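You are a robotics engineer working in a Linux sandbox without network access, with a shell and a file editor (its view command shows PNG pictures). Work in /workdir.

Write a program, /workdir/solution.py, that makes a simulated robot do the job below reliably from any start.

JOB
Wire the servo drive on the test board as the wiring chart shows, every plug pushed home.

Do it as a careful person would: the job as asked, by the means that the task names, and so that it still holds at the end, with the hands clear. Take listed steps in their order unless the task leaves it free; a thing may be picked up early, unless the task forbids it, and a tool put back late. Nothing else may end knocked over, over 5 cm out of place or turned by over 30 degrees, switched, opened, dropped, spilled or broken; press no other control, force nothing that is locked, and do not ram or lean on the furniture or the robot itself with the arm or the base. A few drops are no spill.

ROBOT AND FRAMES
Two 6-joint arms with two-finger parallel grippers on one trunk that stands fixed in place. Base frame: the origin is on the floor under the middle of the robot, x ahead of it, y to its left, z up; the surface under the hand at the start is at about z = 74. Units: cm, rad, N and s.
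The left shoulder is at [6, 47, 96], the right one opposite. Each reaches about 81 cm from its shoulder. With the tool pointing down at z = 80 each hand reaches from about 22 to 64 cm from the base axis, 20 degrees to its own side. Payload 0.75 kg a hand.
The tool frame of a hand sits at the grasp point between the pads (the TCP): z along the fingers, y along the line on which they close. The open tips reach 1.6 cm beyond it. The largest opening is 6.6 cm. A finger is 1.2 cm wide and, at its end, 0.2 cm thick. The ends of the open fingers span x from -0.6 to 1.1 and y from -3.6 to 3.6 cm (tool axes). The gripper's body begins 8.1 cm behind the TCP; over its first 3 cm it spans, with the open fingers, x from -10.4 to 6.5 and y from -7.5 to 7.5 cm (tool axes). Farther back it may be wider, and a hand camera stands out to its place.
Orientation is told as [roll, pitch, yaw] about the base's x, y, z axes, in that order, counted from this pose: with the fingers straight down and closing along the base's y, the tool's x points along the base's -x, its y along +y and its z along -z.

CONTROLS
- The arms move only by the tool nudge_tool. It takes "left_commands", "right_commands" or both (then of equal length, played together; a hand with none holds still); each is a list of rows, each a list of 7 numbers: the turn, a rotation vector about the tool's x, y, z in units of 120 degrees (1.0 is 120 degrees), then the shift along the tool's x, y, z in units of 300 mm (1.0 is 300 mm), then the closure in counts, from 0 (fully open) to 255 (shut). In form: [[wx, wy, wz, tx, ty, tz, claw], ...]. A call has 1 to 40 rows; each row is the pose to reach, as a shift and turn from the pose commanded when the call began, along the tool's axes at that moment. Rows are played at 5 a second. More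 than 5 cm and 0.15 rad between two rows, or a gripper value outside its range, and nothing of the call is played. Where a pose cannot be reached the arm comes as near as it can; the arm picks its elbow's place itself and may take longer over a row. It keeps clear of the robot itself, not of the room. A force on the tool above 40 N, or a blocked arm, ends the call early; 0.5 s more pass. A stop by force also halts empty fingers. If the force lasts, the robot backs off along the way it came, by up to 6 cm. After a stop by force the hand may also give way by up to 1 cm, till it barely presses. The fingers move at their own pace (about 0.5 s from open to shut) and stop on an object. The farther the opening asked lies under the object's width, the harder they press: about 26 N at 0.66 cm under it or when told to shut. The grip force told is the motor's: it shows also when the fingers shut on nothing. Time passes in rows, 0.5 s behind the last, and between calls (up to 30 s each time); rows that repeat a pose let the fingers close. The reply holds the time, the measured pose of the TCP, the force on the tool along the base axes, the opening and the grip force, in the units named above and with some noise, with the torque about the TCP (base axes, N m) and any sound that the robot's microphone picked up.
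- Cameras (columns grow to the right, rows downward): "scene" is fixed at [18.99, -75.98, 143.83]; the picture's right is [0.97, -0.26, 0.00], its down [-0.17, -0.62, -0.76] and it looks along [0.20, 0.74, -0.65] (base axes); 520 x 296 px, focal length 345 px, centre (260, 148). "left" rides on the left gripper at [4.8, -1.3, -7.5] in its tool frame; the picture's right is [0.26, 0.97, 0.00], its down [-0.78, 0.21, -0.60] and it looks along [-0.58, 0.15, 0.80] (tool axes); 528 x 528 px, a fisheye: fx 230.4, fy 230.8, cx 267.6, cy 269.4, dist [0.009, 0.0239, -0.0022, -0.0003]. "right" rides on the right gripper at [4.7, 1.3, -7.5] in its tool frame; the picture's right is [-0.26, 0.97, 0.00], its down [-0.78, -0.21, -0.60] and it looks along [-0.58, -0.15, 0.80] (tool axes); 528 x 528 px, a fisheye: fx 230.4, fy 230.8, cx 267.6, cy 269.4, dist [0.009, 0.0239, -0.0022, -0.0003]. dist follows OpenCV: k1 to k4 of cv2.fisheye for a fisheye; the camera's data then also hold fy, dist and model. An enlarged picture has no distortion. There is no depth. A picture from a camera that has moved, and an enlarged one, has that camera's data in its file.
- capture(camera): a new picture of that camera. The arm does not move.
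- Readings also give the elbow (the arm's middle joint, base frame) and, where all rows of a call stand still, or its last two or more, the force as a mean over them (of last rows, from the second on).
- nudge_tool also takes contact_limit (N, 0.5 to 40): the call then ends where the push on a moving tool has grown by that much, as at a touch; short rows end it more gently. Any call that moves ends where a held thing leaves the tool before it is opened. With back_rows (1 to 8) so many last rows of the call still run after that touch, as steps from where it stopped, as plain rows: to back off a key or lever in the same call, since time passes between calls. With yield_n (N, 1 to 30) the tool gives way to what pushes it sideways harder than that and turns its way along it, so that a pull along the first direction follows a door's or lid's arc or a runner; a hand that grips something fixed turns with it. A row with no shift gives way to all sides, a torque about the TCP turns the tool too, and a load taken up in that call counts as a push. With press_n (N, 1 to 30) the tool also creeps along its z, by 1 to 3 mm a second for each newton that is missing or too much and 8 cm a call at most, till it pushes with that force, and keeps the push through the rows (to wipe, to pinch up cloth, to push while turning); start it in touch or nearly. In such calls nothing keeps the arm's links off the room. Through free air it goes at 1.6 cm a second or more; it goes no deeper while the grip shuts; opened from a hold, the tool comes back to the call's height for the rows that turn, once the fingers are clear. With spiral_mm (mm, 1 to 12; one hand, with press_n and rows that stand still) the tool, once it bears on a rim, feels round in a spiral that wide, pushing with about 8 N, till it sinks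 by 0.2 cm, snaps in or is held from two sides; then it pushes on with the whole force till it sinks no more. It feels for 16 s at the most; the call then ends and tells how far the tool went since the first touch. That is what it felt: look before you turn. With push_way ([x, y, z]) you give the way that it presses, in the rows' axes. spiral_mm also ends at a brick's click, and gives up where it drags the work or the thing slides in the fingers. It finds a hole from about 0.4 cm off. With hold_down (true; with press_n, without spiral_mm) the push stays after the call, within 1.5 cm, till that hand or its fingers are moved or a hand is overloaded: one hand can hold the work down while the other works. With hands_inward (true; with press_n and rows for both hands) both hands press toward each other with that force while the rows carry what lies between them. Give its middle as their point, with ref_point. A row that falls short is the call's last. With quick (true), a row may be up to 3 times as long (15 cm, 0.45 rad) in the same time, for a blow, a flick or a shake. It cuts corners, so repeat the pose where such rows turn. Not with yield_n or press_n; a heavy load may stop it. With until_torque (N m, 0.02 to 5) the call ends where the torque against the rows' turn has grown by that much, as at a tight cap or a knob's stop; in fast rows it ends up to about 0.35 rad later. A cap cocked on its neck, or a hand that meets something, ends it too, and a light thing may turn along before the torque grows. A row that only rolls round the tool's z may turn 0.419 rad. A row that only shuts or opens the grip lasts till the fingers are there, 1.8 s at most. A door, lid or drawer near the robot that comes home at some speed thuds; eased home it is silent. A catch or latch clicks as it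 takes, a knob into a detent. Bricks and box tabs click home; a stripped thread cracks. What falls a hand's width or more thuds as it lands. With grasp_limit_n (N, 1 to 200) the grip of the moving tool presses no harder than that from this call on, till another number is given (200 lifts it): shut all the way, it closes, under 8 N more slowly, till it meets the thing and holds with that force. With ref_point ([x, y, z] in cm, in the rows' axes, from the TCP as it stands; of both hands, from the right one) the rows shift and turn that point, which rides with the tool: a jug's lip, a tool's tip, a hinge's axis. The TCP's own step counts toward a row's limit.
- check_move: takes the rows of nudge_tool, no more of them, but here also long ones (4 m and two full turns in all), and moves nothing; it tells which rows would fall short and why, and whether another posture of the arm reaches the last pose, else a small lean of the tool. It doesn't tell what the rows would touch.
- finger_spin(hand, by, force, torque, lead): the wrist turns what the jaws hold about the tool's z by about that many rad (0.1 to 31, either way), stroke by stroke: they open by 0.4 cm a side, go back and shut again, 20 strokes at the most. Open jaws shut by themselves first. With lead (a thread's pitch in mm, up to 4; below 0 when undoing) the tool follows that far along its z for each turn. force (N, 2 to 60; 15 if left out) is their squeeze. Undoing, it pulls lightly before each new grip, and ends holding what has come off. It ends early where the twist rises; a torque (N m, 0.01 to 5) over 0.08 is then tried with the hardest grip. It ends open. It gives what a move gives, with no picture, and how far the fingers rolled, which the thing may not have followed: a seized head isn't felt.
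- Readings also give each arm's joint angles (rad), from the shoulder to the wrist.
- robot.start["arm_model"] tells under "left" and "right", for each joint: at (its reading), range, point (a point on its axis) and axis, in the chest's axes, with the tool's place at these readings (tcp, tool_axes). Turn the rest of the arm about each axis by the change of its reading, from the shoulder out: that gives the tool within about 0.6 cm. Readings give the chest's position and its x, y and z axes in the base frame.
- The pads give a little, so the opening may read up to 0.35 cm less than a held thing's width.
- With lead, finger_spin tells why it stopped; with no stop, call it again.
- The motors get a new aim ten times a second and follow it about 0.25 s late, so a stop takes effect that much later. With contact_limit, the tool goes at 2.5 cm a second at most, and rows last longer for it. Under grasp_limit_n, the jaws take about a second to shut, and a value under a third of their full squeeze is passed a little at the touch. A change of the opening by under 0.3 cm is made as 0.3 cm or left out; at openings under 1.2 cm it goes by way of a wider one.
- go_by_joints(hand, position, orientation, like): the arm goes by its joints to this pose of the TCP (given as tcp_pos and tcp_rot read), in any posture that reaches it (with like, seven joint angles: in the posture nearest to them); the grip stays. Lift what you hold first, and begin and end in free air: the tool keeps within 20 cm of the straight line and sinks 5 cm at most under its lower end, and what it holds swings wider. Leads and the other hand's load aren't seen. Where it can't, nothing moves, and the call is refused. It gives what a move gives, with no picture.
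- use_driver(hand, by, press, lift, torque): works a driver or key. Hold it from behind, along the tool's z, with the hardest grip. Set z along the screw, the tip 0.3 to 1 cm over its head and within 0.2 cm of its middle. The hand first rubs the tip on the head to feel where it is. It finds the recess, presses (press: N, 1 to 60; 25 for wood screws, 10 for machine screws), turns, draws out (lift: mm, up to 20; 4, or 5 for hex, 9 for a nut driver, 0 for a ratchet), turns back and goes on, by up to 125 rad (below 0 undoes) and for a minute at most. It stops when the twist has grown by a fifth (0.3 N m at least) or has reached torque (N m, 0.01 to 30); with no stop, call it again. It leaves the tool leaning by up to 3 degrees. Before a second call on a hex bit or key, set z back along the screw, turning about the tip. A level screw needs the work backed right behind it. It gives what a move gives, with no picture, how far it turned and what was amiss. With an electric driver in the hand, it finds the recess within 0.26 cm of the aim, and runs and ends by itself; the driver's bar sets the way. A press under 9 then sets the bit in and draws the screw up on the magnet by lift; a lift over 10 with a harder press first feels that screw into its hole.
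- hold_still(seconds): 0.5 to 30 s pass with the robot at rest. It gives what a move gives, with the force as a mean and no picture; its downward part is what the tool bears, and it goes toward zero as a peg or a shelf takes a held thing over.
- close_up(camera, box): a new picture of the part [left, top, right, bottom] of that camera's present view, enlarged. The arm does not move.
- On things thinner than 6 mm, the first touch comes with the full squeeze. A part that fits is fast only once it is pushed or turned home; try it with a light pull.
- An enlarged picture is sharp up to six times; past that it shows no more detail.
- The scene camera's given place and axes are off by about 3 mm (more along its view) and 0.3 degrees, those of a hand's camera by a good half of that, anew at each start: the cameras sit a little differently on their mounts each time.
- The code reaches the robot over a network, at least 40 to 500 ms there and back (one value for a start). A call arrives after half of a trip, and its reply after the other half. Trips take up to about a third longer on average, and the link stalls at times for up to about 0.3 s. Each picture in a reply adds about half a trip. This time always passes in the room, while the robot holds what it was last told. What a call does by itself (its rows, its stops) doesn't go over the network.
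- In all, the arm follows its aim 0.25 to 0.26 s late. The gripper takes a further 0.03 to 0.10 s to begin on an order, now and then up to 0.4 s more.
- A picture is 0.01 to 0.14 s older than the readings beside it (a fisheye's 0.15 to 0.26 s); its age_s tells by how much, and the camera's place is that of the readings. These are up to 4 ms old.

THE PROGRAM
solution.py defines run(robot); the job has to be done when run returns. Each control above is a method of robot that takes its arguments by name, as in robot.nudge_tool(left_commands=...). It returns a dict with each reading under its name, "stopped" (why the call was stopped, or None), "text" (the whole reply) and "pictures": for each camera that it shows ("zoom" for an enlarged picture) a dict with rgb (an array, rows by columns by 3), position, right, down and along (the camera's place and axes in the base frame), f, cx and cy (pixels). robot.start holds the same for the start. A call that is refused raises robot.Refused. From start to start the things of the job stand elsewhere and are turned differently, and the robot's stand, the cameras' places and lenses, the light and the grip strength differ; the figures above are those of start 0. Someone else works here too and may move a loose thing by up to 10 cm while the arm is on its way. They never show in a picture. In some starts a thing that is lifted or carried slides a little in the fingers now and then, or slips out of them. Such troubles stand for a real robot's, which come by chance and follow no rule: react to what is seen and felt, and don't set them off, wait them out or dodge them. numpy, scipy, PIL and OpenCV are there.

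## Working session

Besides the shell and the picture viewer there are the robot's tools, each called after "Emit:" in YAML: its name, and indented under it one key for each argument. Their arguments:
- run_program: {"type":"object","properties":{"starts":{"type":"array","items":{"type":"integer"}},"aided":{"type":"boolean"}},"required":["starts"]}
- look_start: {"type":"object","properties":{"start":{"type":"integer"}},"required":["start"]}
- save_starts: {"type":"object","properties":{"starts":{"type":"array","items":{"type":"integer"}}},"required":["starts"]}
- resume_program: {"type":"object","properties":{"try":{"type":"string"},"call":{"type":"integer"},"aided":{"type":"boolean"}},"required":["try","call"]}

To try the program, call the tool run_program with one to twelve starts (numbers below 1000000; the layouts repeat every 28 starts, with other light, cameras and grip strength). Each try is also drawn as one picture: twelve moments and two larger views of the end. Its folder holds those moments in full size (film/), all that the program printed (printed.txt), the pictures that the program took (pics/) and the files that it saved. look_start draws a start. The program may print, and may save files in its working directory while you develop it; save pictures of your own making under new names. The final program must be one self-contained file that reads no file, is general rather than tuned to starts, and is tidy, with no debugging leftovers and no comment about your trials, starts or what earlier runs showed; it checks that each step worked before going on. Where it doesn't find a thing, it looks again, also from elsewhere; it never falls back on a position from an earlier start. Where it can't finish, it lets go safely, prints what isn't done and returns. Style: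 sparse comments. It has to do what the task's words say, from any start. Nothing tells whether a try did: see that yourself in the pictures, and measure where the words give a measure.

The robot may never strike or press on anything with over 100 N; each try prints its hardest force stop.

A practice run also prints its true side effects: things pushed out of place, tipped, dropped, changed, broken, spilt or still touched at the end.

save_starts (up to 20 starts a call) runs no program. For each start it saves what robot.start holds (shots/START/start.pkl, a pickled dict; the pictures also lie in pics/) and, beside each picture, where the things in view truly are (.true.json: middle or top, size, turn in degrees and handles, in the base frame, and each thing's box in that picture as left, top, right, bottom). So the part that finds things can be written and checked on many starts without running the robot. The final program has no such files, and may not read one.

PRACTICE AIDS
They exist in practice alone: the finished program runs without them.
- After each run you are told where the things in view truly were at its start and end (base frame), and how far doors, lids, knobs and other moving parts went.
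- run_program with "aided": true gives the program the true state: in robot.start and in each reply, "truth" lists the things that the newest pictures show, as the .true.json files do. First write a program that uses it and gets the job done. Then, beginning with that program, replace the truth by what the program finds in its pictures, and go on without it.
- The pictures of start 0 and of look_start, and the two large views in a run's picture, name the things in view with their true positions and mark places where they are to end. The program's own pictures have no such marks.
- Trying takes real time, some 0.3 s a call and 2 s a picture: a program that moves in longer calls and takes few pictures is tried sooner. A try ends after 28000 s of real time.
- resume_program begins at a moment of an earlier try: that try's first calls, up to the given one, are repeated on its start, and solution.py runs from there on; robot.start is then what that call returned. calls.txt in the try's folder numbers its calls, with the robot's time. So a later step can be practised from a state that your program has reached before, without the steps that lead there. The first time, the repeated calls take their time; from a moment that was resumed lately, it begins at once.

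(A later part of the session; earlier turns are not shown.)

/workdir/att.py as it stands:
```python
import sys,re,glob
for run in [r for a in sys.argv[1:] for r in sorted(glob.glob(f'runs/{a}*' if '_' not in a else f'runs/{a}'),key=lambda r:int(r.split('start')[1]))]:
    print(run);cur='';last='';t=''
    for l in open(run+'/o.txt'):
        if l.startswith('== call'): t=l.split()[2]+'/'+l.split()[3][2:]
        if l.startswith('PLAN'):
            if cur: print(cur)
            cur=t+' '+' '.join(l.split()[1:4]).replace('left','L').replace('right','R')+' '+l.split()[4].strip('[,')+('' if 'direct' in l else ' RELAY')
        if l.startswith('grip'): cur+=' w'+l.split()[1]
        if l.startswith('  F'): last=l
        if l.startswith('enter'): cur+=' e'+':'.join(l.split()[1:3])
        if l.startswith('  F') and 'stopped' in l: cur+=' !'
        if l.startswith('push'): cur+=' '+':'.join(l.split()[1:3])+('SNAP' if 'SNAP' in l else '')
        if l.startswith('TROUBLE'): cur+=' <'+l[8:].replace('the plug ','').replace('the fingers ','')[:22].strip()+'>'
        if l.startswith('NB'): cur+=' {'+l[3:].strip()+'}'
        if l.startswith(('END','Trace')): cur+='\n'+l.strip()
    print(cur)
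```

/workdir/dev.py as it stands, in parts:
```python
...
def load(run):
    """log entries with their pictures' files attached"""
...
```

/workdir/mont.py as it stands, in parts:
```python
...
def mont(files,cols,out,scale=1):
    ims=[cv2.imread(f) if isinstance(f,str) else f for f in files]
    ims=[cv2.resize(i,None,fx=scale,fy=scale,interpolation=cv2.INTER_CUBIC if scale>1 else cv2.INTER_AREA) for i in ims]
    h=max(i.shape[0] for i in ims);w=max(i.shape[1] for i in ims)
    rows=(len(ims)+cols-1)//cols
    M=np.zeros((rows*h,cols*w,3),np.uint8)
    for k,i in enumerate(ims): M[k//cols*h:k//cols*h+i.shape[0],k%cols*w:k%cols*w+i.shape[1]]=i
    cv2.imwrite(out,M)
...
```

```bash
cd /workdir && ls runs; grep -l "press_n" runs/*/solution.py; grep -n "press_n" runs/*/solution.py | cut -c1-260 | head -20; python3 att.py 018 | head -150
```

```text
003_start0
004_start1
004_start10
004_start11
004_start12
004_start2
004_start3
004_start4
004_start5
004_start6
004_start7
004_start8
004_start9
005_start0
006_start0
006_start28
007_start0
008_start0
009_start0
010_start0
011_start0
012_start0
013_start0
014_start0
015_start0
015_start16
015_start3
015_start8
016_start16
016_start3
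017_start13
017_start16
017_start19
017_start3
017_start8
018_start0
018_start1
018_start16
018_start2
018_start3
018_start4
018_start5
018_start6
018_start7
018_start8
019_start0
019_start16
019_start2
019_start3
019_start4
019_start5
019_start8
runs/013_start0/solution.py
runs/017_start13/solution.py
runs/017_start16/solution.py
runs/017_start19/solution.py
runs/017_start3/solution.py
runs/017_start8/solution.py
runs/013_start0/solution.py:833:        a.play([a.aim]*8,press_n=n,push_way=way);tell(n);in_hand(a,col,held)
runs/017_start13/solution.py:1327:        arm.play([arm.aim]*2,press_n=9,spiral_mm=5,push_way=way.tolist());say('SPIRAL',t,tip(),round(arm.reply['t']-t0,1),arm.force(),extra(arm))
runs/017_start16/solution.py:1327:        arm.play([arm.aim]*2,press_n=9,spiral_mm=5,push_way=way.tolist());say('SPIRAL',t,tip(),round(arm.reply['t']-t0,1),arm.force(),extra(arm))
runs/017_start19/solution.py:1327:        arm.play([arm.aim]*2,press_n=9,spiral_mm=5,push_way=way.tolist());say('SPIRAL',t,tip(),round(arm.reply['t']-t0,1),arm.force(),extra(arm))
runs/017_start3/solution.py:1327:        arm.play([arm.aim]*2,press_n=9,spiral_mm=5,push_way=way.tolist());say('SPIRAL',t,tip(),round(arm.reply['t']-t0,1),arm.force(),extra(arm))
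runs/017_start8/solution.py:1327:        arm.play([arm.aim]*2,press_n=9,spiral_mm=5,push_way=way.tolist());say('SPIRAL',t,tip(),round(arm.reply['t']-t0,1),arm.force(),extra(arm))
runs/018_start0
27/56 black 9.2 R 0.6 w2.17 ! 18:0.64 <has slipped out>
62/121 black 25.87 L 0.3 w2.09 ! 33:0.63 <has slipped out>
99/184 green -27.09 R 0.38 w1.48 15:1.08SNAP
131/239 green -4.6 R 0.3 w1.48 21:1.06SNAP
164/298 blue -9.2 R 0.38 w1.48 21:1.13SNAP
198/359 yellow 4.6 R 0.3 w1.48 ! 24:0.58 <has slipped out>
234/423 yellow 20.87 L 0.3 w1.6 9:-0.26 18:0.74SNAP
274/487 blue -19.12 R 0.3 w1.48 18:1.11SNAP
306/550 red -35.53 R 0.3 w1.44 9:0.03 9:0.01 15:0.28 9:-0.02 9:-0.02 9:-0.02 <does not go in>
382/670 red 0.0 R 0.3 w1.44 ! 21:1.13SNAP
416/732 red -35.53 R 0.3 w1.48 ! 15:0.12 ! 3:-0.04 ! 15:0.13 9:-0.08 ! 3:0.05 9:0.1 <does not go in>
490/843 black 25.87 L 0.3 <is not where it was se>
504/870 red -35.53 R 0.3 w1.48 15:0.15 ! 3:-0.18 9:-0.1 9:-0.2 9:-0.32 9:-0.28 <does not go in>
END t=992 calls 577
runs/018_start1
27/50 black 25.87 L 0.3 w2.07 21:0.8SNAP
60/103 black 9.2 L 0.3 w2.1 24:0.73SNAP
94/156 green -27.09 R 0.38 w1.43 18:0.96SNAP
127/206 green -4.6 R 0.47 w1.46 18:0.95SNAP
159/256 yellow 20.87 L 0.3 w1.48 24:0.78SNAP
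192/307 yellow 4.6 L 0.3 w1.51 21:0.88SNAP
223/354 blue -19.12 R 0.15 w1.46 21:1.08SNAP
258/409 blue -9.2 R 0.6 w1.46 21:1.08SNAP
292/463 red 0.0 L 0.3 w1.46 ! 24:1.13SNAP
323/510 red -35.53 R 0.3 w1.46 9:-0.05 ! 9:-0.05 ! 15:0.08 ! 3:-0.28 ! 3:-0.31 ! 3:-0.41 <does not go in>
392/596 red -35.53 R 0.3 w1.46 9:-0.06 ! 3:-0.68 ! 3:-0.48 ! 3:-0.63 ! 3:-0.5 ! 3:-0.62 <does not go in>
457/690 red -35.53 R 0.3 w1.46 9:-0.07 15:0.15 ! 3:-0.27 ! 3:-0.42 ! 3:-0.43 ! 3:-0.54 <does not go in>
525/779 red -35.53 R 0.3 w1.46 9:-0.04 ! 6:0.0 ! 9:0.05 ! 9:-0.15 ! 9:-0.02 ! 6:0.01 <does not go in>
596/873 red -35.53 R 0.3 w1.46 9:-0.01 ! 3:-0.36 ! 3:-0.32 ! 3:-0.39 ! 3:-0.39 ! 3:-0.33 <does not go in>
END t=952 calls 655
runs/018_start2
27/51 black 25.87 L 0.3 w2.09 ! 27:0.87 <has slipped out>
60/101 yellow 4.6 R 0.38 w1.49 24:0.98SNAP
98/162 yellow 20.87 L 0.3 w1.5 ! 27:0.64 <has slipped out>
132/213 green -27.09 R 0.38 w1.46 30:1.88 27:1.69 24:1.8 ! 21:1.36 ! 24:1.04 ! 18:0.58 <does not go in>
249/364 black 9.2 L 0.3 w2.09 24:0.91SNAP
282/415 black 25.87 L 0.6 w2.09 21:1.18SNAP
312/458 blue -19.12 R 0.3 w1.46 21:1.17SNAP
344/507 green -4.6 R 0.3 w1.46 21:1.16SNAP
378/562 green -27.09 R 0.38 w1.46 ! 30:1.07 <has slipped out>
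415/612 red 0.0 L 0.3 w1.45 ! 21:0.9 <has slipped out>
449/665 blue -9.2 R 0.3 w1.46 24:1.04SNAP
485/719 red -35.53 R 0.3 RELAY w1.46
505/759 red -35.53 R 0.3 w1.46 ! 27:1.03 <has slipped out>
541/810 red -35.53 R 0.3 w1.46 ! 24:0.86 <has slipped out>
579/862 red 0.0 R 0.47 <is not where it was se>
595/887 red 0.0 R 0.47 <is out of reach>
END t=910 calls 609
runs/018_start3
27/49 yellow 4.6 R 0.47 w1.48 ! 30:0.5 <has slipped out>
65/107 black 25.87 L 0.3 w2.11 9:0.04 18:0.84SNAP
105/163 blue -19.12 R 0.3 w1.44 21:1.11SNAP
137/211 green -27.09 R 0.38 w1.48 24:1.05SNAP
171/262 yellow 20.87 L 0.3 w1.48 18:0.87SNAP
200/306 red -35.53 R 0.3 w1.48 15:0.26 15:0.24 ! 12:0.16 15:0.13 15:0.17 ! 21:0.6 <does not go in>
297/428 yellow 4.6 L 0.3 w1.48 ! 21:0.68 <has slipped out>
331/479 blue -9.2 R 0.47 w1.44 21:1.32SNAP
367/534 black 9.2 L 0.3 w2.11 18:0.82SNAP
397/581 red 0.0 L 0.3 w1.44 ! 24:1.17SNAP
428/627 red -35.53 R 0.3 w1.44 ! 18:0.66 ! 27:0.98 <has slipped out>
481/695 green -4.6 R 0.3 w1.48 ! 33:1.0 <has slipped out>
521/754 yellow 4.6 L 0.3 w1.48 <stopped in row 7 (left>
540/786 green -4.6 R 0.3 w1.48 ! 33:1.07 <has slipped out>
581/843 red -35.53 R 0.3 w1.44 ! 18:0.71 30:1.63SNAP
END t=910 calls 631
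runs/018_start4
27/53 black 25.87 L 0.3 w2.09 ! 33:1.74 <has slipped out>
63/111 green -27.09 R 0.38 w1.44 18:1.08SNAP
99/171 green -4.6 L 0.3 w1.48 ! 21:0.84 <has slipped out>
132/227 green -4.6 L 0.3 w1.44 27:1.69 21:1.14SNAP
183/302 blue -9.2 L 0.47 w1.44 21:1.1SNAP
214/355 blue -19.12 R 0.3 w1.48 9:0.05 ! 21:1.01 <has slipped out>
261/429 yellow 20.87 L 0.3 w1.48 21:0.88SNAP
292/479 yellow 4.6 L 0.3 w1.29 <stopped in row 14 (lef>
310/512 black 9.2 L 0.3 w2.09 ! 27:0.72 <has slipped out>
348/575 red 0.0 L 0.3 w1.44 21:1.27SNAP
382/629 red -35.53 R 0.3 w1.44 ! 15:0.5 ! 15:0.68 15:0.19 15:1.22SNAP
449/719 black 9.2 L 0.3 w2.09 ! 27:0.78 <has slipped out>
484/772 yellow 4.6 L 0.3 w1.48 ! 24:0.85 <has slipped out>
519/825 black 9.2 L 0.3 w2.09 ! 24:0.75 <has slipped out>
554/878 yellow 4.6 L 0.3 w1.29 9:0.06 9:0.03 9:-0.07 9:-0.02 9:0.03 9:0.02 <does not go in>
END t=982 calls 625
runs/018_start5
27/52 black 25.87 L 0.3 w2.33 <did not close on alone>
42/80 black 9.2 L 0.72 <is not where it was se>
55/106 black 25.87 L 0.3 w2.3 9:0.09 ! 27:0.58 <has slipped out>
98/170 blue -19.12 R 0.3 w1.48 18:1.02SNAP
134/228 yellow 4.6 R 0.3 RELAY w1.5
154/266 yellow 4.6 L 0.3 w1.95 <did not close on alone>
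169/295 red -35.53 R 0.3 w1.48 ! 21:0.61 ! 30:0.93 <has slipped out>
224/378 green -27.09 R 0.38 w1.5 27:1.1SNAP
259/429 black 9.2 L 0.3 w2.1 15:0.34 9:0.09 9:0.07 24:1.02SNAP
318/513 green -4.6 R 0.38 w1.48 ! 27:0.66 <has slipped out>
355/572 blue -9.2 R 0.72 w1.45 18:1.08SNAP
389/629 green -4.6 R 0.38 w1.48 ! 24:0.61 <has slipped out>
427/690 green -4.6 R 0.38 w1.48 ! 27:0.64 <has slipped out>
466/749 red 0.0 L 0.3 w1.45 ! 27:0.74 <has slipped out>
501/802 red -35.53 R 0.38 w1.45 24:1.12SNAP
536/849 black 25.87 L 0.3 w2.1 ! 27:0.79SNAP
567/892 yellow 4.6 L 0.3 <is out of reach>
END t=917 calls 581
runs/018_start6
27/56 yellow 4.6 R 0.3 w1.49 ! 27:0.88SNAP
63/121 blue -19.12 R 0.15 w1.45 18:1.03SNAP
96/180 yellow 20.87 L 0.3 w1.49 18:0.87SNAP
128/238 green -27.09 R 0.38 w1.45 15:1.05SNAP
160/296 red -35.53 R 0.3 w1.45 ! 15:0.52 9:0.05 15:0.15 9:-0.02 15:0.09 ! 6:-0.03 <does not go in>
247/436 blue -9.2 R 0.3 w1.49 15:1.1SNAP
278/491 black 9.2 R 0.38 w0.33 <did not close on alone>
295/528 red 0.0 R 0.3 w1.45 24:1.04SNAP
331/595 red -35.53 R 0.3 w1.45 15:0.23 ! 9:0.02 9:0.07 ! 9:-0.07 ! 3:-0.04 9:0.04 <does not go in>
402/707 green -4.6 R 0.6 w1.45 9:-0.01 9:0.07 ! 27:0.8 <has slipped out>
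460/808 black 9.2 R 0.38 w2.11 18:0.95SNAP
494/871 green -4.6 R 0.3 w1.45 21:1.18SNAP
END t=933 calls 528
runs/018_start7
27/56 yellow 4.6 L 0.72 w1.53 12:0.49SNAP
55/109 black 25.87 L 0.3 w2.11 ! 30:0.74 <has slipped out>
89/166 black 9.2 L 0.3 w2.09 ! 27:0.88SNAP
124/226 blue -9.2 L 0.72 w1.44 ! 27:0.96SNAP
159/286 blue -19.12 R 0.3 w1.48 21:1.18SNAP
194/347 yellow 20.87 L 0.3 w1.49 21:0.89SNAP
224/399 green -4.6 R 0.3 w1.46 ! 24:0.9 <has slipped out>
260/467 green -27.09 R 0.38 w1.48 24:1.06SNAP
294/523 red -35.53 R 0.3 w1.48 ! 18:0.55 21:1.09SNAP
342/602 red 0.0 L 0.3 w1.48 15:0.99SNAP
END t=709 calls 402
runs/018_start8
27/61 black 9.2 L 0.6 <is out of reach>
40/90 yellow 4.6 L 0.72 w1.5 15:1.04SNAP
68/143 blue -9.2 L 0.72 w1.46 12:1.17SNAP
96/197 black 25.87 L 0.3 w2.11 ! 30:0.65 ! 27:1.11 <has slipped out>
147/284 blue -19.12 R 0.3 w1.46 18:1.18SNAP
181/345 green -27.09 R 0.38 w1.46 ! 24:0.83 <has slipped out>
217/412 black 25.87 L 0.3 w2.07 ! 27:0.74 ! 27:0.87 <has slipped out>
268/495 green -27.09 R 0.38 w1.46 ! 27:0.79 15:0.26 ! 27:0.86 <has slipped out>
334/598 red -35.53 R 0.3 w1.46 ! 18:0.74 30:1.81 30:2.08 9:1.88 9:1.9 9:1.95 <does not go in>
430/754 yellow 20.87 L 0.3 w1.5 15:0.32 ! 30:0.53 <has slipped out>
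481/845 yellow 20.87 L 0.3 w1.5 ! 30:0.73 <has slipped out>
END t=910 calls 518
runs/018_start16
27/52 yellow 20.87 L 0.3 w1.5 18:0.87SNAP
56/99 yellow 4.6 R 0.38 w1.47 ! 27:0.66 <has slipped out>
94/159 black 9.2 L 0.38 w2.1 ! 24:0.99 <has slipped out>
128/212 black 25.87 L 0.3 w2.06 ! 30:0.85 <has slipped out>
164/263 yellow 4.6 L 0.3 w1.47 24:0.86SNAP
200/318 green -27.09 R 0.38 w1.44 39:1.97SNAP
241/379 green -4.6 R 0.3 w1.47 18:1.02SNAP
275/437 blue -19.12 R 0.3 w1.47 18:1.17SNAP
```

```bash
cd /workdir && ls runs/018_start1 runs/018_start1/film; ls runs/018_start1/pics | wc -l; ls runs/018_start1/pics | sed -n '100,130p' | tr '\n' ' '; cat dev.py mont.py z2.py
```

```text
runs/018_start1:
calls.txt
film
film.png
log.pkl
o.txt
pics
points.pkl
printed.txt
solution.py

runs/018_start1/film:
00_0s.png
01_36s.png
02_78s.png
03_116s.png
04_162s.png
05_228s.png
06_316s.png
07_439s.png
08_607s.png
09_709s.png
10_828s.png
11_952s.png
272
202_left.png 209_left.json 209_left.png 210_zoom.json 210_zoom.png 229_left.json 229_left.png 231_left.json 231_left.png 234_right.json 234_right.png 236_right.json 236_right.png 238_left.json 238_left.png 245_left.json 245_left.png 246_zoom.json 246_zoom.png 263_left.json 263_left.png 265_left.json 265_left.png 267_right.json 267_right.png 269_right.json 269_right.png 272_right.json 272_right.png 278_right.json 278_right.png import pickle,glob,json,cv2,numpy as np
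from kin import *
from mont import mont
np.set_printoptions(precision=3,suppress=True,linewidth=200)
def load(run):
    """log entries with their pictures' files attached"""
    log=pickle.load(open(run+'/log.pkl','rb'))
    files=sorted(glob.glob(run+'/pics/*.png'),key=lambda f:int(f.split('/')[-1].split('_')[0]))
    later=[f for f in files if not f.split('/')[-1].startswith('000_')];k=0
    for name,kw,e in log:
        for c,p in e.get('pictures',{}).items():
            if name=='start': p['file']=f'{run}/pics/000_{c}.png'
            else:
                p['file']=later[k] if k<len(later) else None;k+=1
                assert p['file'] is None or p['file'].endswith(c+'.png'),(p['file'],c)
    return log
def withrgb(p):
    return dict(p,rgb=cv2.imread(p['file'])[:,:,::-1].copy())
class Cam:
    def __init__(s,p):
        s.p=np.array(p['position'],float);R=np.array([p['right'],p['down'],p['along']],float).T
        u,_,v=np.linalg.svd(R);s.R=u@v
        s.f=np.array([p['f'],p.get('fy',p['f'])]);s.c=np.array([p['cx'],p['cy']])-0.5
        s.k=np.array(p['dist']) if p.get('model')=='fisheye' else None
    def proj(s,P,R=None,p=None):
        X=(np.asarray(P)-(s.p if p is None else p))@(s.R if R is None else R)
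        if s.k is None: return X[...,:2]/np.maximum(X[...,2:],1e-6)*s.f+s.c
        r=np.hypot(X[...,0],X[...,1])+1e-12;t=np.arctan2(r,X[...,2]);t2=t*t
        d=t*(1+t2*(s.k[0]+t2*(s.k[1]+t2*(s.k[2]+t2*s.k[3]))))
        return X[...,:2]*(d/r)[...,None]*s.f+s.c
    def ray(s,uv):
        m=(np.asarray(uv,float)-s.c)/s.f
        if s.k is None: X=np.concatenate([m,np.ones(m.shape[:-1]+(1,))],-1)
        else:
            d=np.linalg.norm(m,axis=-1)+1e-12;t=d.copy()
            for _ in range(8):
                t2=t*t;t=d/(1+t2*(s.k[0]+t2*(s.k[1]+t2*(s.k[2]+t2*s.k[3]))))
            X=np.concatenate([m*(np.sin(t)/d)[...,None],np.cos(t)[...,None]],-1)
        return X/np.linalg.norm(X,axis=-1,keepdims=True)@s.R.T
def views(run,cal=None,learn=True):
    """replays the calibration over a log; yields (index, view, entry of last move)"""
    import S
    log=load(run);cal=cal or S.Calibration();last=None;out=[];got=False
    for i,(n,kw,e) in enumerate(log):
        if 'left_tcp_pos' in e: last=e
        if n in('capture','close_up') and kw['camera']!='scene':
            h=kw['camera'];p=list(e['pictures'].values())[0]
            q=S.joints_for(h,S.read_pose(last,h));v=S.View(withrgb(p),h,q,last[h+'_gripper_width']);v.file=p['file'];v.tool=S.read_pose(last,h);v.truth=e.get('truth');v.last=last
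            if n=='capture':
                if not got: got=cal.acquire(v);v.n=99
                else: v.n=len(cal.observe(v,learn))
            else: v.T=out[-1].T if np.allclose(out[-1].read,v.read,atol=0.02) else cal.camera(v);v.n=-1
            out.append(v)
    return cal,out
def chain(run):
    """(hand, commanded q, measured q, wrench, entry) for each move"""
    import S
    from scipy.spatial.transform import Rotation
    log=load(run);aim={h:S.read_pose(log[0][2],h) for h in S.SIDE};out=[]
    for n,kw,e in log:
        if n=='go_by_joints': aim[kw['hand']]=S.frame(Rotation.from_euler('xyz',kw['orientation']).as_matrix()@S.DOWN,kw['position'])
        if n=='nudge_tool':
            for h in S.SIDE:
                if h+'_commands' in kw:
                    r=np.array(kw[h+'_commands'][-1]);aim[h]=S.stepped(aim[h],np.r_[r[3:6]*30,r[:3]*2*np.pi/3])
                    if e['stopped']: aim[h]=S.read_pose(e,h)
                    out.append((h,S.joints_for(h,aim[h]),S.joints_for(h,S.read_pose(e,h)),np.r_[e[h+'_ft_force'],e[h+'_moment']],e))
    return out
def jac(h,q):
    import S
    T=S.forward(h,q);return np.array([np.r_[(S.forward(h,q+1e-5*d)[:3,3]-T[:3,3])/100,S.turn_of(S.forward(h,q+1e-5*d)[:3,:3]@T[:3,:3].T)]/1e-5 for d in np.eye(6)]).T
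def overlays(run,scale=0.6):
    """zooms followed by a note with P (camera frame) and col"""
    import S
    log=load(run);ims=[];p=None
    for n,kw,e in log:
        if n in('close_up','capture'): p=list(e['pictures'].values())[0]
        if n=='note' and 'P' in kw and 'col' in kw and p['file']:
            v=S.View(withrgb(p),'left',None);im=(255*(v.rgb[:,:,::-1]/255.)**0.7).astype(np.uint8).copy()
            for C,c in ((S.BODIES,(255,0,255)),(S.TIPS,(0,0,255))):
                for u in v.pixels(S.apply(kw['P'],S.hull_points(v,kw['P'],C[kw['col']],50)[0])): cv2.circle(im,tuple(int(round(a)) for a in u),1+(n!='capture' and v.k is None),c,-1)
            cv2.putText(im,p['file'].split('/')[-1][:4]+' '+str(kw.get('txt','')),(5,25),0,0.8,(0,255,255),2)
            ims.append(cv2.resize(im,None,fx=scale,fy=scale,interpolation=cv2.INTER_AREA))
    return ims
def overlays(run,pick=lambda i,kw:True,scale=0.5,crop=True):
    import S
    log=load(run);ims=[];p=None
    for i,(n,kw,e) in enumerate(log):
        if n in('close_up','capture'): p=list(e['pictures'].values())[0]
        if n=='note' and 'P' in kw and p['file'] and pick(i,kw):
            v=S.View(withrgb(p),'left',None);l=S.Lead(kw['word'],'');im=(255*(v.rgb[:,:,::-1]/255.)**0.75).astype(np.uint8).copy();k=1;o=np.zeros(2)
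            if v.k is not None:
                c=np.clip(v.pixels(kw['P'][:3,3]),88,440).astype(int);o=c-88;k=3;im=cv2.resize(im[o[1]:o[1]+176,o[0]:o[0]+176],None,fx=3,fy=3,interpolation=cv2.INTER_CUBIC)
            for C,c in ((l.body,(255,0,255)),(l.tip,(0,0,255))):
                for u in v.pixels(S.apply(kw['P'],S.hull_points(v,kw['P'],C,40)[0])): cv2.circle(im,tuple(int(round(a)) for a in (u-o+.5)*k-.5),2,c,-1)
            im=cv2.resize(im,(int(528*scale),)*2,interpolation=cv2.INTER_AREA)
            cv2.putText(im,f"{i} {kw.get('txt','')}",(3,14),0,0.5,(0,255,255),1);ims.append(im)
    return ims
import sys,cv2,numpy as np
def mont(files,cols,out,scale=1):
    ims=[cv2.imread(f) if isinstance(f,str) else f for f in files]
    ims=[cv2.resize(i,None,fx=scale,fy=scale,interpolation=cv2.INTER_CUBIC if scale>1 else cv2.INTER_AREA) for i in ims]
    h=max(i.shape[0] for i in ims);w=max(i.shape[1] for i in ims)
    rows=(len(ims)+cols-1)//cols
    M=np.zeros((rows*h,cols*w,3),np.uint8)
    for k,i in enumerate(ims): M[k//cols*h:k//cols*h+i.shape[0],k%cols*w:k%cols*w+i.shape[1]]=i
    cv2.imwrite(out,M)
if __name__=='__main__':
    mont(sys.argv[4:],int(sys.argv[2]),sys.argv[1],float(sys.argv[3]))
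import pickle,numpy as np,sys
np.set_printoptions(precision=2,suppress=True,linewidth=220)
run,col,hand,a,b=sys.argv[1:6]
log=[x for x in pickle.load(open(f'runs/{run}/log.pkl','rb')) if x[0]!='note']
for i,(n,kw,e) in enumerate(log):
  if int(a)<=i<=int(b) and n not in('capture','close_up'):
    tr=e.get('truth') or []
    p=np.array(e[hand+'_tcp_pos'])
    c=sorted([t for t in tr if t['name']==col+' plug'],key=lambda t:np.linalg.norm(t['centre']-p))[:1]
    print(i,n[:5],len(kw.get(hand+'_commands',[])),e.get('t'),p,np.array(e[hand+'_tcp_rot']),[(t['centre'],t['yaw'],t['tilt']) for t in c], e.get(hand+'_gripper_width'),e.get(hand+'_gripper_force'),e[hand+'_ft_force'],[l[:150] for l in e['text'].split('\n') if not l.startswith(('left','right','chest','t:','truth','stops so far'))])
```

```bash
cd /workdir && ls runs/018_start1/pics | grep png | sed -n '62,100p' | tr '\n' ' '; python3 mont.py v/a.png 2 1 runs/018_start1/pics/263_left.png runs/018_start1/pics/267_right.png runs/018_start1/pics/245_left.png runs/018_start1/pics/246_zoom.png
```

```text
267_right.png 269_right.png 272_right.png 278_right.png 279_zoom.png 297_right.png 300_left.png 303_left.png 305_right.png 307_right.png 309_right.png 316_right.png 317_zoom.png 334_right.png 337_left.png 339_left.png 341_right.png 343_right.png 345_left.png 352_left.png 353_zoom.png 370_left.png 373_left.png 376_right.png 378_right.png 380_right.png 386_right.png 387_zoom.png 397_right.png 398_zoom.png 416_right.png 417_zoom.png 438_right.png 442_left.png 444_left.png 447_right.png 449_right.png 451_right.png 457_right.png 
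```

View /workdir/v/a.png

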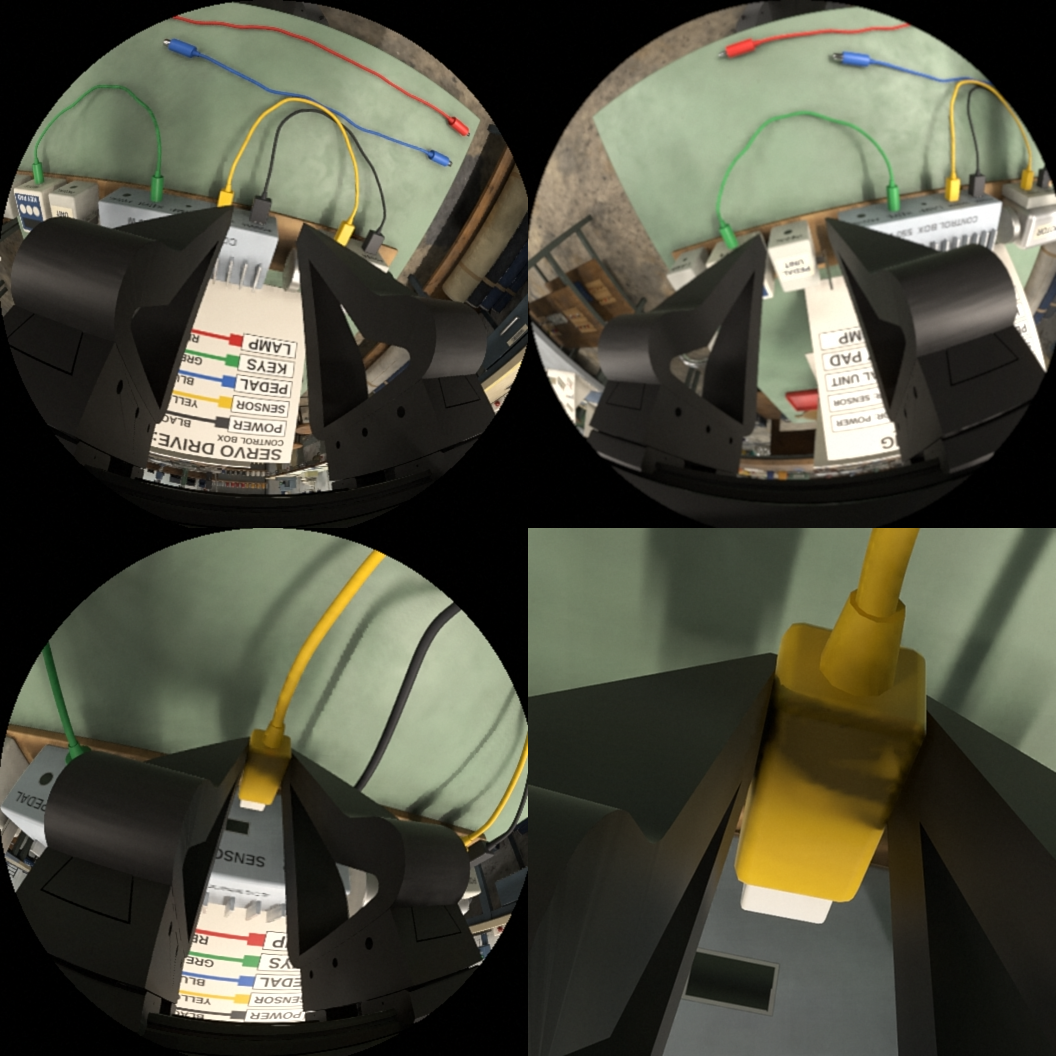

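```bash
cd /workdir && grep -h -B1 -A2 "NB regrip" runs/019_*/o.txt | grep -v '^--' | cut -c1-150 | head -50; grep -h -B3 -A1 "NB regrip" runs/019_start0/o.txt | cut -c1-170 | head -20
```

```text
push 32 0.77 
NB regrip
  F15 [ 0.73 -0.16 -0.28] [-0.18 -0.24] [-2. 29.  0.] T[0.64 0.5  0.21] 3 83 
  F19 [ 0.7  -0.04 -0.23] [-0.04 -0.17] [11. 17.  1.] T[0.64 0.5  0.21] 2 82 ['stopped in row 3 (right hand): the force on the tool passed its limit a
push 32 0.74 
NB regrip
  F15 [ 0.63 -0.16 -0.42] [-0.15 -0.38] [-20.  -3.  -2.] T[0.64 0.5  0.11] 2 86 
  F19 [ 0.65 -0.05 -0.15] [-0.05 -0.11] [13. 21.  2.] T[0.64 0.5  0.31] 2 81 ['stopped in row 4 (right hand): the force on the tool passed its limit a
push 32 0.65 
NB regrip
== call 89 t=170 cpu=12 home 0
  black 0.35 [-6.39 22.14] 1.3 25.87 cost 3.8 clutter 0.00
push 32 1.1 
NB regrip
  F15 [ 0.84 -0.03  0.07] [-0.02  0.06] [-16.  -1.  -1.] T[1.6  0.61 0.  ] 1 87 ['heard: snap']
push 15 0.84 SNAP
push 32 0.86 
NB regrip
  F15 [ 0.67 -0.19 -0.24] [-0.18 -0.22] [-10.  14.  -2.] T[ 1.09  0.51 -0.01] 2 87 ['heard: snap']
push 15 0.67 SNAP
push 32 0.73 
NB regrip
  F15 [ 0.73  0.05 -0.21] [ 0.02 -0.19] [-15.  -5.  -6.] T[ 0.65  0.64 -0.  ] 1 87 
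  F19 [ 0.79  0.02 -0.2 ] [-0.   -0.18] [-20.  -2.  -7.] T[ 0.65  0.64 -0.  ] 1 87 
push 32 0.84 
NB regrip
  F15 [ 0.76  0.06 -0.21] [ 0.04 -0.21] [ -3. -13.  -2.] T[ 0.95  0.65 -0.  ] 1 88 ['heard: snap']
push 15 0.76 SNAP
push 32 0.8 
NB regrip
  F15 [ 0.58 -0.06 -0.11] [-0.04 -0.09] [-15.   7.  -1.] T[0.99 0.62 0.1 ] 179 83 
  F19 [ 0.6  -0.07 -0.09] [-0.05 -0.07] [-23.   3.  -2.] T[0.99 0.62 0.1 ] 179 83 
push 32 0.78 
NB regrip
  F15 [ 0.59 -0.09 -0.13] [-0.08 -0.11] [-20.   1.   1.] T[1.09 0.62 0.1 ] 180 84 
  F19 [ 0.61 -0.11 -0.09] [-0.09 -0.07] [-25.   0.  -2.] T[1.09 0.62 0.1 ] 180 83 
push 32 0.85 
NB regrip
== call 365 t=710 cpu=26 home 3
  red 1.08 [-19.72  32.45] 1.5 0.0 cost 3.8 clutter 0.14
push 32 1.01 
NB regrip
  F15 [ 0.67  0.02 -0.09] [ 0.05 -0.08] [-6.  7. -2.] T[ 1.14  0.64 -0.11] 180 90 
  F19 [ 0.82 -0.01  0.08] [0.02 0.08] [-17.   4.  -2.] T[ 1.24  0.64 -0.01] 181 87 
push 32 0.92 
NB regrip
  F15 [ 0.67 -0.   -0.08] [ 0.01 -0.05] [-16.   2.  -1.] T[ 1.34  0.64 -0.01] 182 87 
  F19 [ 0.7  -0.01 -0.05] [ 0.01 -0.02] [-15.   7.  -5.] T[ 1.34  0.64 -0.01] 182 86 
push 32 0.83 
NB regrip
  F32 [0.77 0.   0.2 ] [-0.02  0.23] [13. 23.  1.] T[0.64 0.5  0.31] 2 80 ['stopped in row 5 (right hand): the force on the tool passed its limit at 40 N (the readings ar
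  F32 [ 0.79 -0.01  0.24] [-0.03  0.26] [14. 23.  1.] T[0.54 0.5  0.31] 2 79 ['stopped in row 5 (right hand): the force on the tool passed its limit at 40 N (the readings
push 32 0.77 
NB regrip
  F15 [ 0.73 -0.16 -0.28] [-0.18 -0.24] [-2. 29.  0.] T[0.64 0.5  0.21] 3 83 
--
  F32 [ 0.74 -0.05 -0.1 ] [-0.08 -0.05] [12. 22.  1.] T[0.64 0.5  0.31] 3 81 ['stopped in row 4 (right hand): the force on the tool passed its limit at 40 N (the readings
  F32 [ 0.74 -0.05 -0.09] [-0.08 -0.04] [13. 23.  2.] T[0.54 0.5  0.31] 3 80 ['stopped in row 4 (right hand): the force on the tool passed its limit at 40 N (the readings
push 32 0.74 
NB regrip
  F15 [ 0.63 -0.16 -0.42] [-0.15 -0.38] [-20.  -3.  -2.] T[0.64 0.5  0.11] 2 86 
--
  F32 [ 0.65 -0.05  0.06] [-0.09  0.08] [13. 22.  0.] T[0.54 0.5  0.31] 3 79 ['stopped in row 5 (right hand): the force on the tool passed its limit at 40 N (the readings
  F32 [ 0.65 -0.09  0.04] [-0.12  0.06] [12. 22.  1.] T[0.54 0.5  0.41] 2 78 ['stopped in row 5 (right hand): the force on the tool passed its limit at 40 N (the readings
push 32 0.65 
NB regrip
== call 89 t=170 cpu=12 home 0
--
  F32 [1.1  0.05 0.26] [0.06 0.27] [-0.  0.  1.] T[1.4  0.61 0.  ] 1 86 ['stopped in row 4 (right hand): the force on the tool passed its limit at 40 N (the readings are 
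  F32 [2.08 0.07 0.97] [0.09 0.88] [-21.   4.  -7.] T[1.4  0.61 0.  ] 1 86 
```

```bash
cd /workdir && grep -h -B5 "TROUBLE stopped" runs/01[89]_*/o.txt | cut -c1-330; echo; grep -h "in hand" runs/01[89]_*/o.txt | python3 -c "
import sys,re,numpy as np
R=np.array([[float(x) for x in re.findall(r'-?\d+\.?\d*',l)] for l in sys.stdin])
np.set_printoptions(precision=2,suppress=True,linewidth=200)
print(len(R));print(np.percentile(R,[0,2,10,50,90,98,100],axis=0))"
```

```text
PLAN yellow 4.6 left [0.3, 0, 0, -0.55, 1.3, 0.0] direct
close [-0.08  0.06  0.05  0.   -0.    0.01] 0.41 0.42
along [(-0.55, 0.2), (-0.1, 0.15), (-1.0, 0.33), (0.35, 0.15)]
down [ 0.03  0.04 -0.08 -0.    0.    0.  ] dz 0.07 [-8.69 13.28  5.6 ] None
grip 1.48 None
TROUBLE stopped in row 7 (left hand): the force on the tool passed its limit at 40 N (the readings are from after the stop); the commanded pose is now the measured one
--
PLAN yellow 4.6 left [0.3, 0, 0, -0.55, 1.3, 0.0] direct
close [ 0.16  0.09 -0.07  0.    0.   -0.02] 0.45 0.78
along [(-0.55, 0.27), (-0.1, 0.28), (-1.0, 0.21), (0.35, 0.22)]
down [ 0.19  0.03 -0.06  0.    0.    0.  ] dz 0.0 [-4.82  5.78  9.8 ] None
grip 1.29 None
TROUBLE stopped in row 14 (left hand): the force on the tool passed its limit at 40 N (the readings are from after the stop); the commanded pose is now the measured one
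--
  red 1.08 [-19.72  32.45] 1.5 0.0 cost 3.8 clutter 0.14
  red 1.06 [-23.5  -19.26] -1.63 -35.53 cost 3.7 clutter 0.10
  blue 0.94 [-19.54 -15.3 ] -2.44 -19.12 cost 3.1 clutter 0.11
  blue 0.73 [-0.18 -9.95] 0.01 -9.2 cost 1.0 clutter 0.10
PLAN blue -9.2 right [0.6, 0.25, 0, -0.55, 0.9, 0.0] direct
TROUBLE stopped in row 13 (right hand): the force on the tool passed its limit at 51 N (the readings are from after the stop); the commanded pose is now the measured one
--
PLAN blue -9.2 right [0.6, 0, 0, -0.55, 1.3, 0.0] direct
close [ 0.17  0.05 -0.05 -0.   -0.01 -0.01] 0.48 0.57
along [(-0.55, 0.0), (-0.1, 0.07), (-1.0, 0.01), (0.35, 0.11)]
down [-0.33 -0.27 -0.19 -0.   -0.01 -0.01] dz 0.35 [-4.82 -9.69  6.9 ] None
grip 1.5 None
TROUBLE stopped in row 15 (right hand): the held thing left the tool; the commanded pose is now the measured one

241
[[-0.78 -0.16 -0.51 -0.03 -0.17 -0.05  0.15  0.    1.29]
 [-0.41 -0.1  -0.27 -0.01 -0.12 -0.02  0.35  0.    1.3 ]
 [-0.12 -0.07 -0.17 -0.01 -0.06 -0.01  0.44  0.    1.44]
 [ 0.03  0.01  0.    0.   -0.03  0.    0.67  3.    1.47]
 [ 0.3   0.07  0.14  0.    0.03  0.02  0.8   6.    2.09]
 [ 0.41  0.14  0.23  0.02  0.14  0.02  0.87  7.    2.11]
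 [ 0.64  0.16  0.35  0.03  0.19  0.03  0.92  8.    2.23]]
```

```bash
cd /workdir && python3 - <<'E'
import glob
for r,a,b in (('018_start3',521,540),('018_start4',292,310)):
    f=[x for x in sorted(glob.glob(f'runs/{r}/pics/*.png')) if a<=int(x.split('/')[-1].split('_')[0])<=b+8]
    print(f)
E
python3 z2.py 018_start3 yellow left 533 539 | cut -c1-260; python3 z2.py 018_start4 yellow left 303 309 | cut -c1-260
```

```text
['runs/018_start3/pics/529_right.png', 'runs/018_start3/pics/533_left.png', 'runs/018_start3/pics/535_left.png', 'runs/018_start3/pics/537_right.png', 'runs/018_start3/pics/539_right.png', 'runs/018_start3/pics/541_right.png', 'runs/018_start3/pics/548_right.png']
['runs/018_start4/pics/299_right.png', 'runs/018_start4/pics/303_left.png', 'runs/018_start4/pics/305_left.png', 'runs/018_start4/pics/308_right.png', 'runs/018_start4/pics/310_right.png', 'runs/018_start4/pics/312_left.png', 'runs/018_start4/pics/318_left.png']
533 nudge 5 776.1 [39.05 -8.05 75.88] [-0.01 -0.3  -0.61] [([38.9, -7.8, 74.7], -125.0, 90)] 2.96 0.0 [-8.8, 13.2, 5.6] []
534 nudge 2 777.3 [39.21 -8.25 75.93] [-0.02 -0.31 -0.6 ] [([39.0, -7.9, 74.7], -125.0, 90)] 1.48 27.2 [1.9, -2.3, 2.6] []
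535 nudge 5 778.9 [36.98 -6.47 81.7 ] [-0.01 -0.29 -0.61] [([36.8, -6.1, 80.5], -125.0, 89)] 1.48 27.1 [2.2, -2.6, -9.2] []
536 nudge 8 780.7 [39.41 -2.11 83.7 ] [-0.05 -0.29 -0.21] [([39.2, -2.0, 82.5], -101.0, 89)] 1.52 27.1 [-6.6, 7.7, -4.0] ['stopped in row 7 (left hand): the force on the tool passed its limit at 40 N (the readings are from after the stop); the commanded pose i
537 nudge 7 781.9 [37.3 -2.5 83.3] [-0.07 -0.31 -0.2 ] [([37.2, -2.4, 82.1], -101.0, 90)] 1.52 27.2 [1.2, 2.1, -7.2] ['stopped in row 4 (left hand): the force on the tool passed its limit at 40 N (the readings are from after the stop); the commanded pose is no
538 nudge 2 783.6 [37.3  -2.48 83.37] [-0.07 -0.31 -0.2 ] [([35.6, -3.2, 75.0], -120.0, 90)] 2.63 0.2 [-4.6, 7.8, -1.2] []
539 nudge 2 784.7 [37.14 -2.86 86.26] [-0.07 -0.32 -0.2 ] [([35.6, -3.2, 75.0], -120.0, 90)] 2.63 0.0 [1.6, -1.4, -6.2] []
303 nudge 5 501.5 [39.94 -1.39 76.22] [-0.01 -0.33 -1.54] [([39.7, -2.1, 74.8], 180.0, 90)] 3.0 1.2 [-4.8, 5.8, 9.8] []
304 nudge 2 502.7 [39.98 -1.5  76.21] [-0.01 -0.34 -1.53] [([39.8, -2.2, 74.8], 89.0, 90)] 1.29 31.6 [2.9, -2.9, 10.6] []
305 nudge 5 504.4 [40.15  0.99 82.73] [ 0.01 -0.35 -1.54] [([40.1, 0.3, 81.3], 140.0, 91)] 1.29 31.1 [5.8, -6.0, -5.9] []
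306 nudge 17 507.8 [43.55  5.93 84.37] [-0.08 -0.34 -0.45] [([44.4, 5.4, 83.1], 123.0, 94)] 1.29 31.4 [-2.4, -4.4, -4.9] ['stopped in row 14 (left hand): the force on the tool passed its limit at 40 N (the readings are from after the stop); the commanded pose 
307 nudge 6 509.0 [42.86  5.74 84.19] [-0.09 -0.37 -0.46] [([43.8, 5.2, 82.9], 130.0, 96)] 1.29 30.7 [2.9, -2.7, -7.9] ['stopped in row 3 (left hand): the force on the tool passed its limit at 40 N (the readings are from after the stop); the commanded pose is 
308 nudge 2 510.3 [42.75  5.8  84.16] [-0.09 -0.36 -0.45] [([39.1, -0.1, 74.7], 176.0, 90)] 2.58 0.5 [2.5, -2.3, -0.1] ['heard: thud']
309 nudge 2 511.3 [42.7   5.69 87.21] [-0.09 -0.36 -0.44] [([39.1, -0.1, 74.7], 176.0, 90)] 2.58 0.1 [-0.1, 1.2, -6.1] []
```

```bash
cd /workdir && python3 - <<'E'
from dev import *
ims=[]
for r,a,b in (('018_start3',521,546),('018_start4',292,316)):
    log=[x for x in load('runs/'+r) if x[0]!='note']
    fs=[(i,p['file']) for i,(n,kw,e) in enumerate(log) if a<=i<=b for p in e.get('pictures',{}).values()]
    print(fs)
    ims+=[fs[0][1],fs[4][1],fs[5][1]]
mont(ims,3,'v/a.png')
E
```

```text
[(524, 'runs/018_start3/pics/574_left.png'), (526, 'runs/018_start3/pics/576_left.png'), (528, 'runs/018_start3/pics/579_right.png'), (530, 'runs/018_start3/pics/581_right.png'), (532, 'runs/018_start3/pics/583_left.png'), (543, 'runs/018_start3/pics/594_left.png'), (545, 'runs/018_start3/pics/596_left.png')]
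[(294, 'runs/018_start4/pics/335_left.png'), (296, 'runs/018_start4/pics/337_left.png'), (298, 'runs/018_start4/pics/339_right.png'), (300, 'runs/018_start4/pics/342_right.png'), (302, 'runs/018_start4/pics/344_left.png'), (313, 'runs/018_start4/pics/356_left.png'), (315, 'runs/018_start4/pics/358_left.png')]
```

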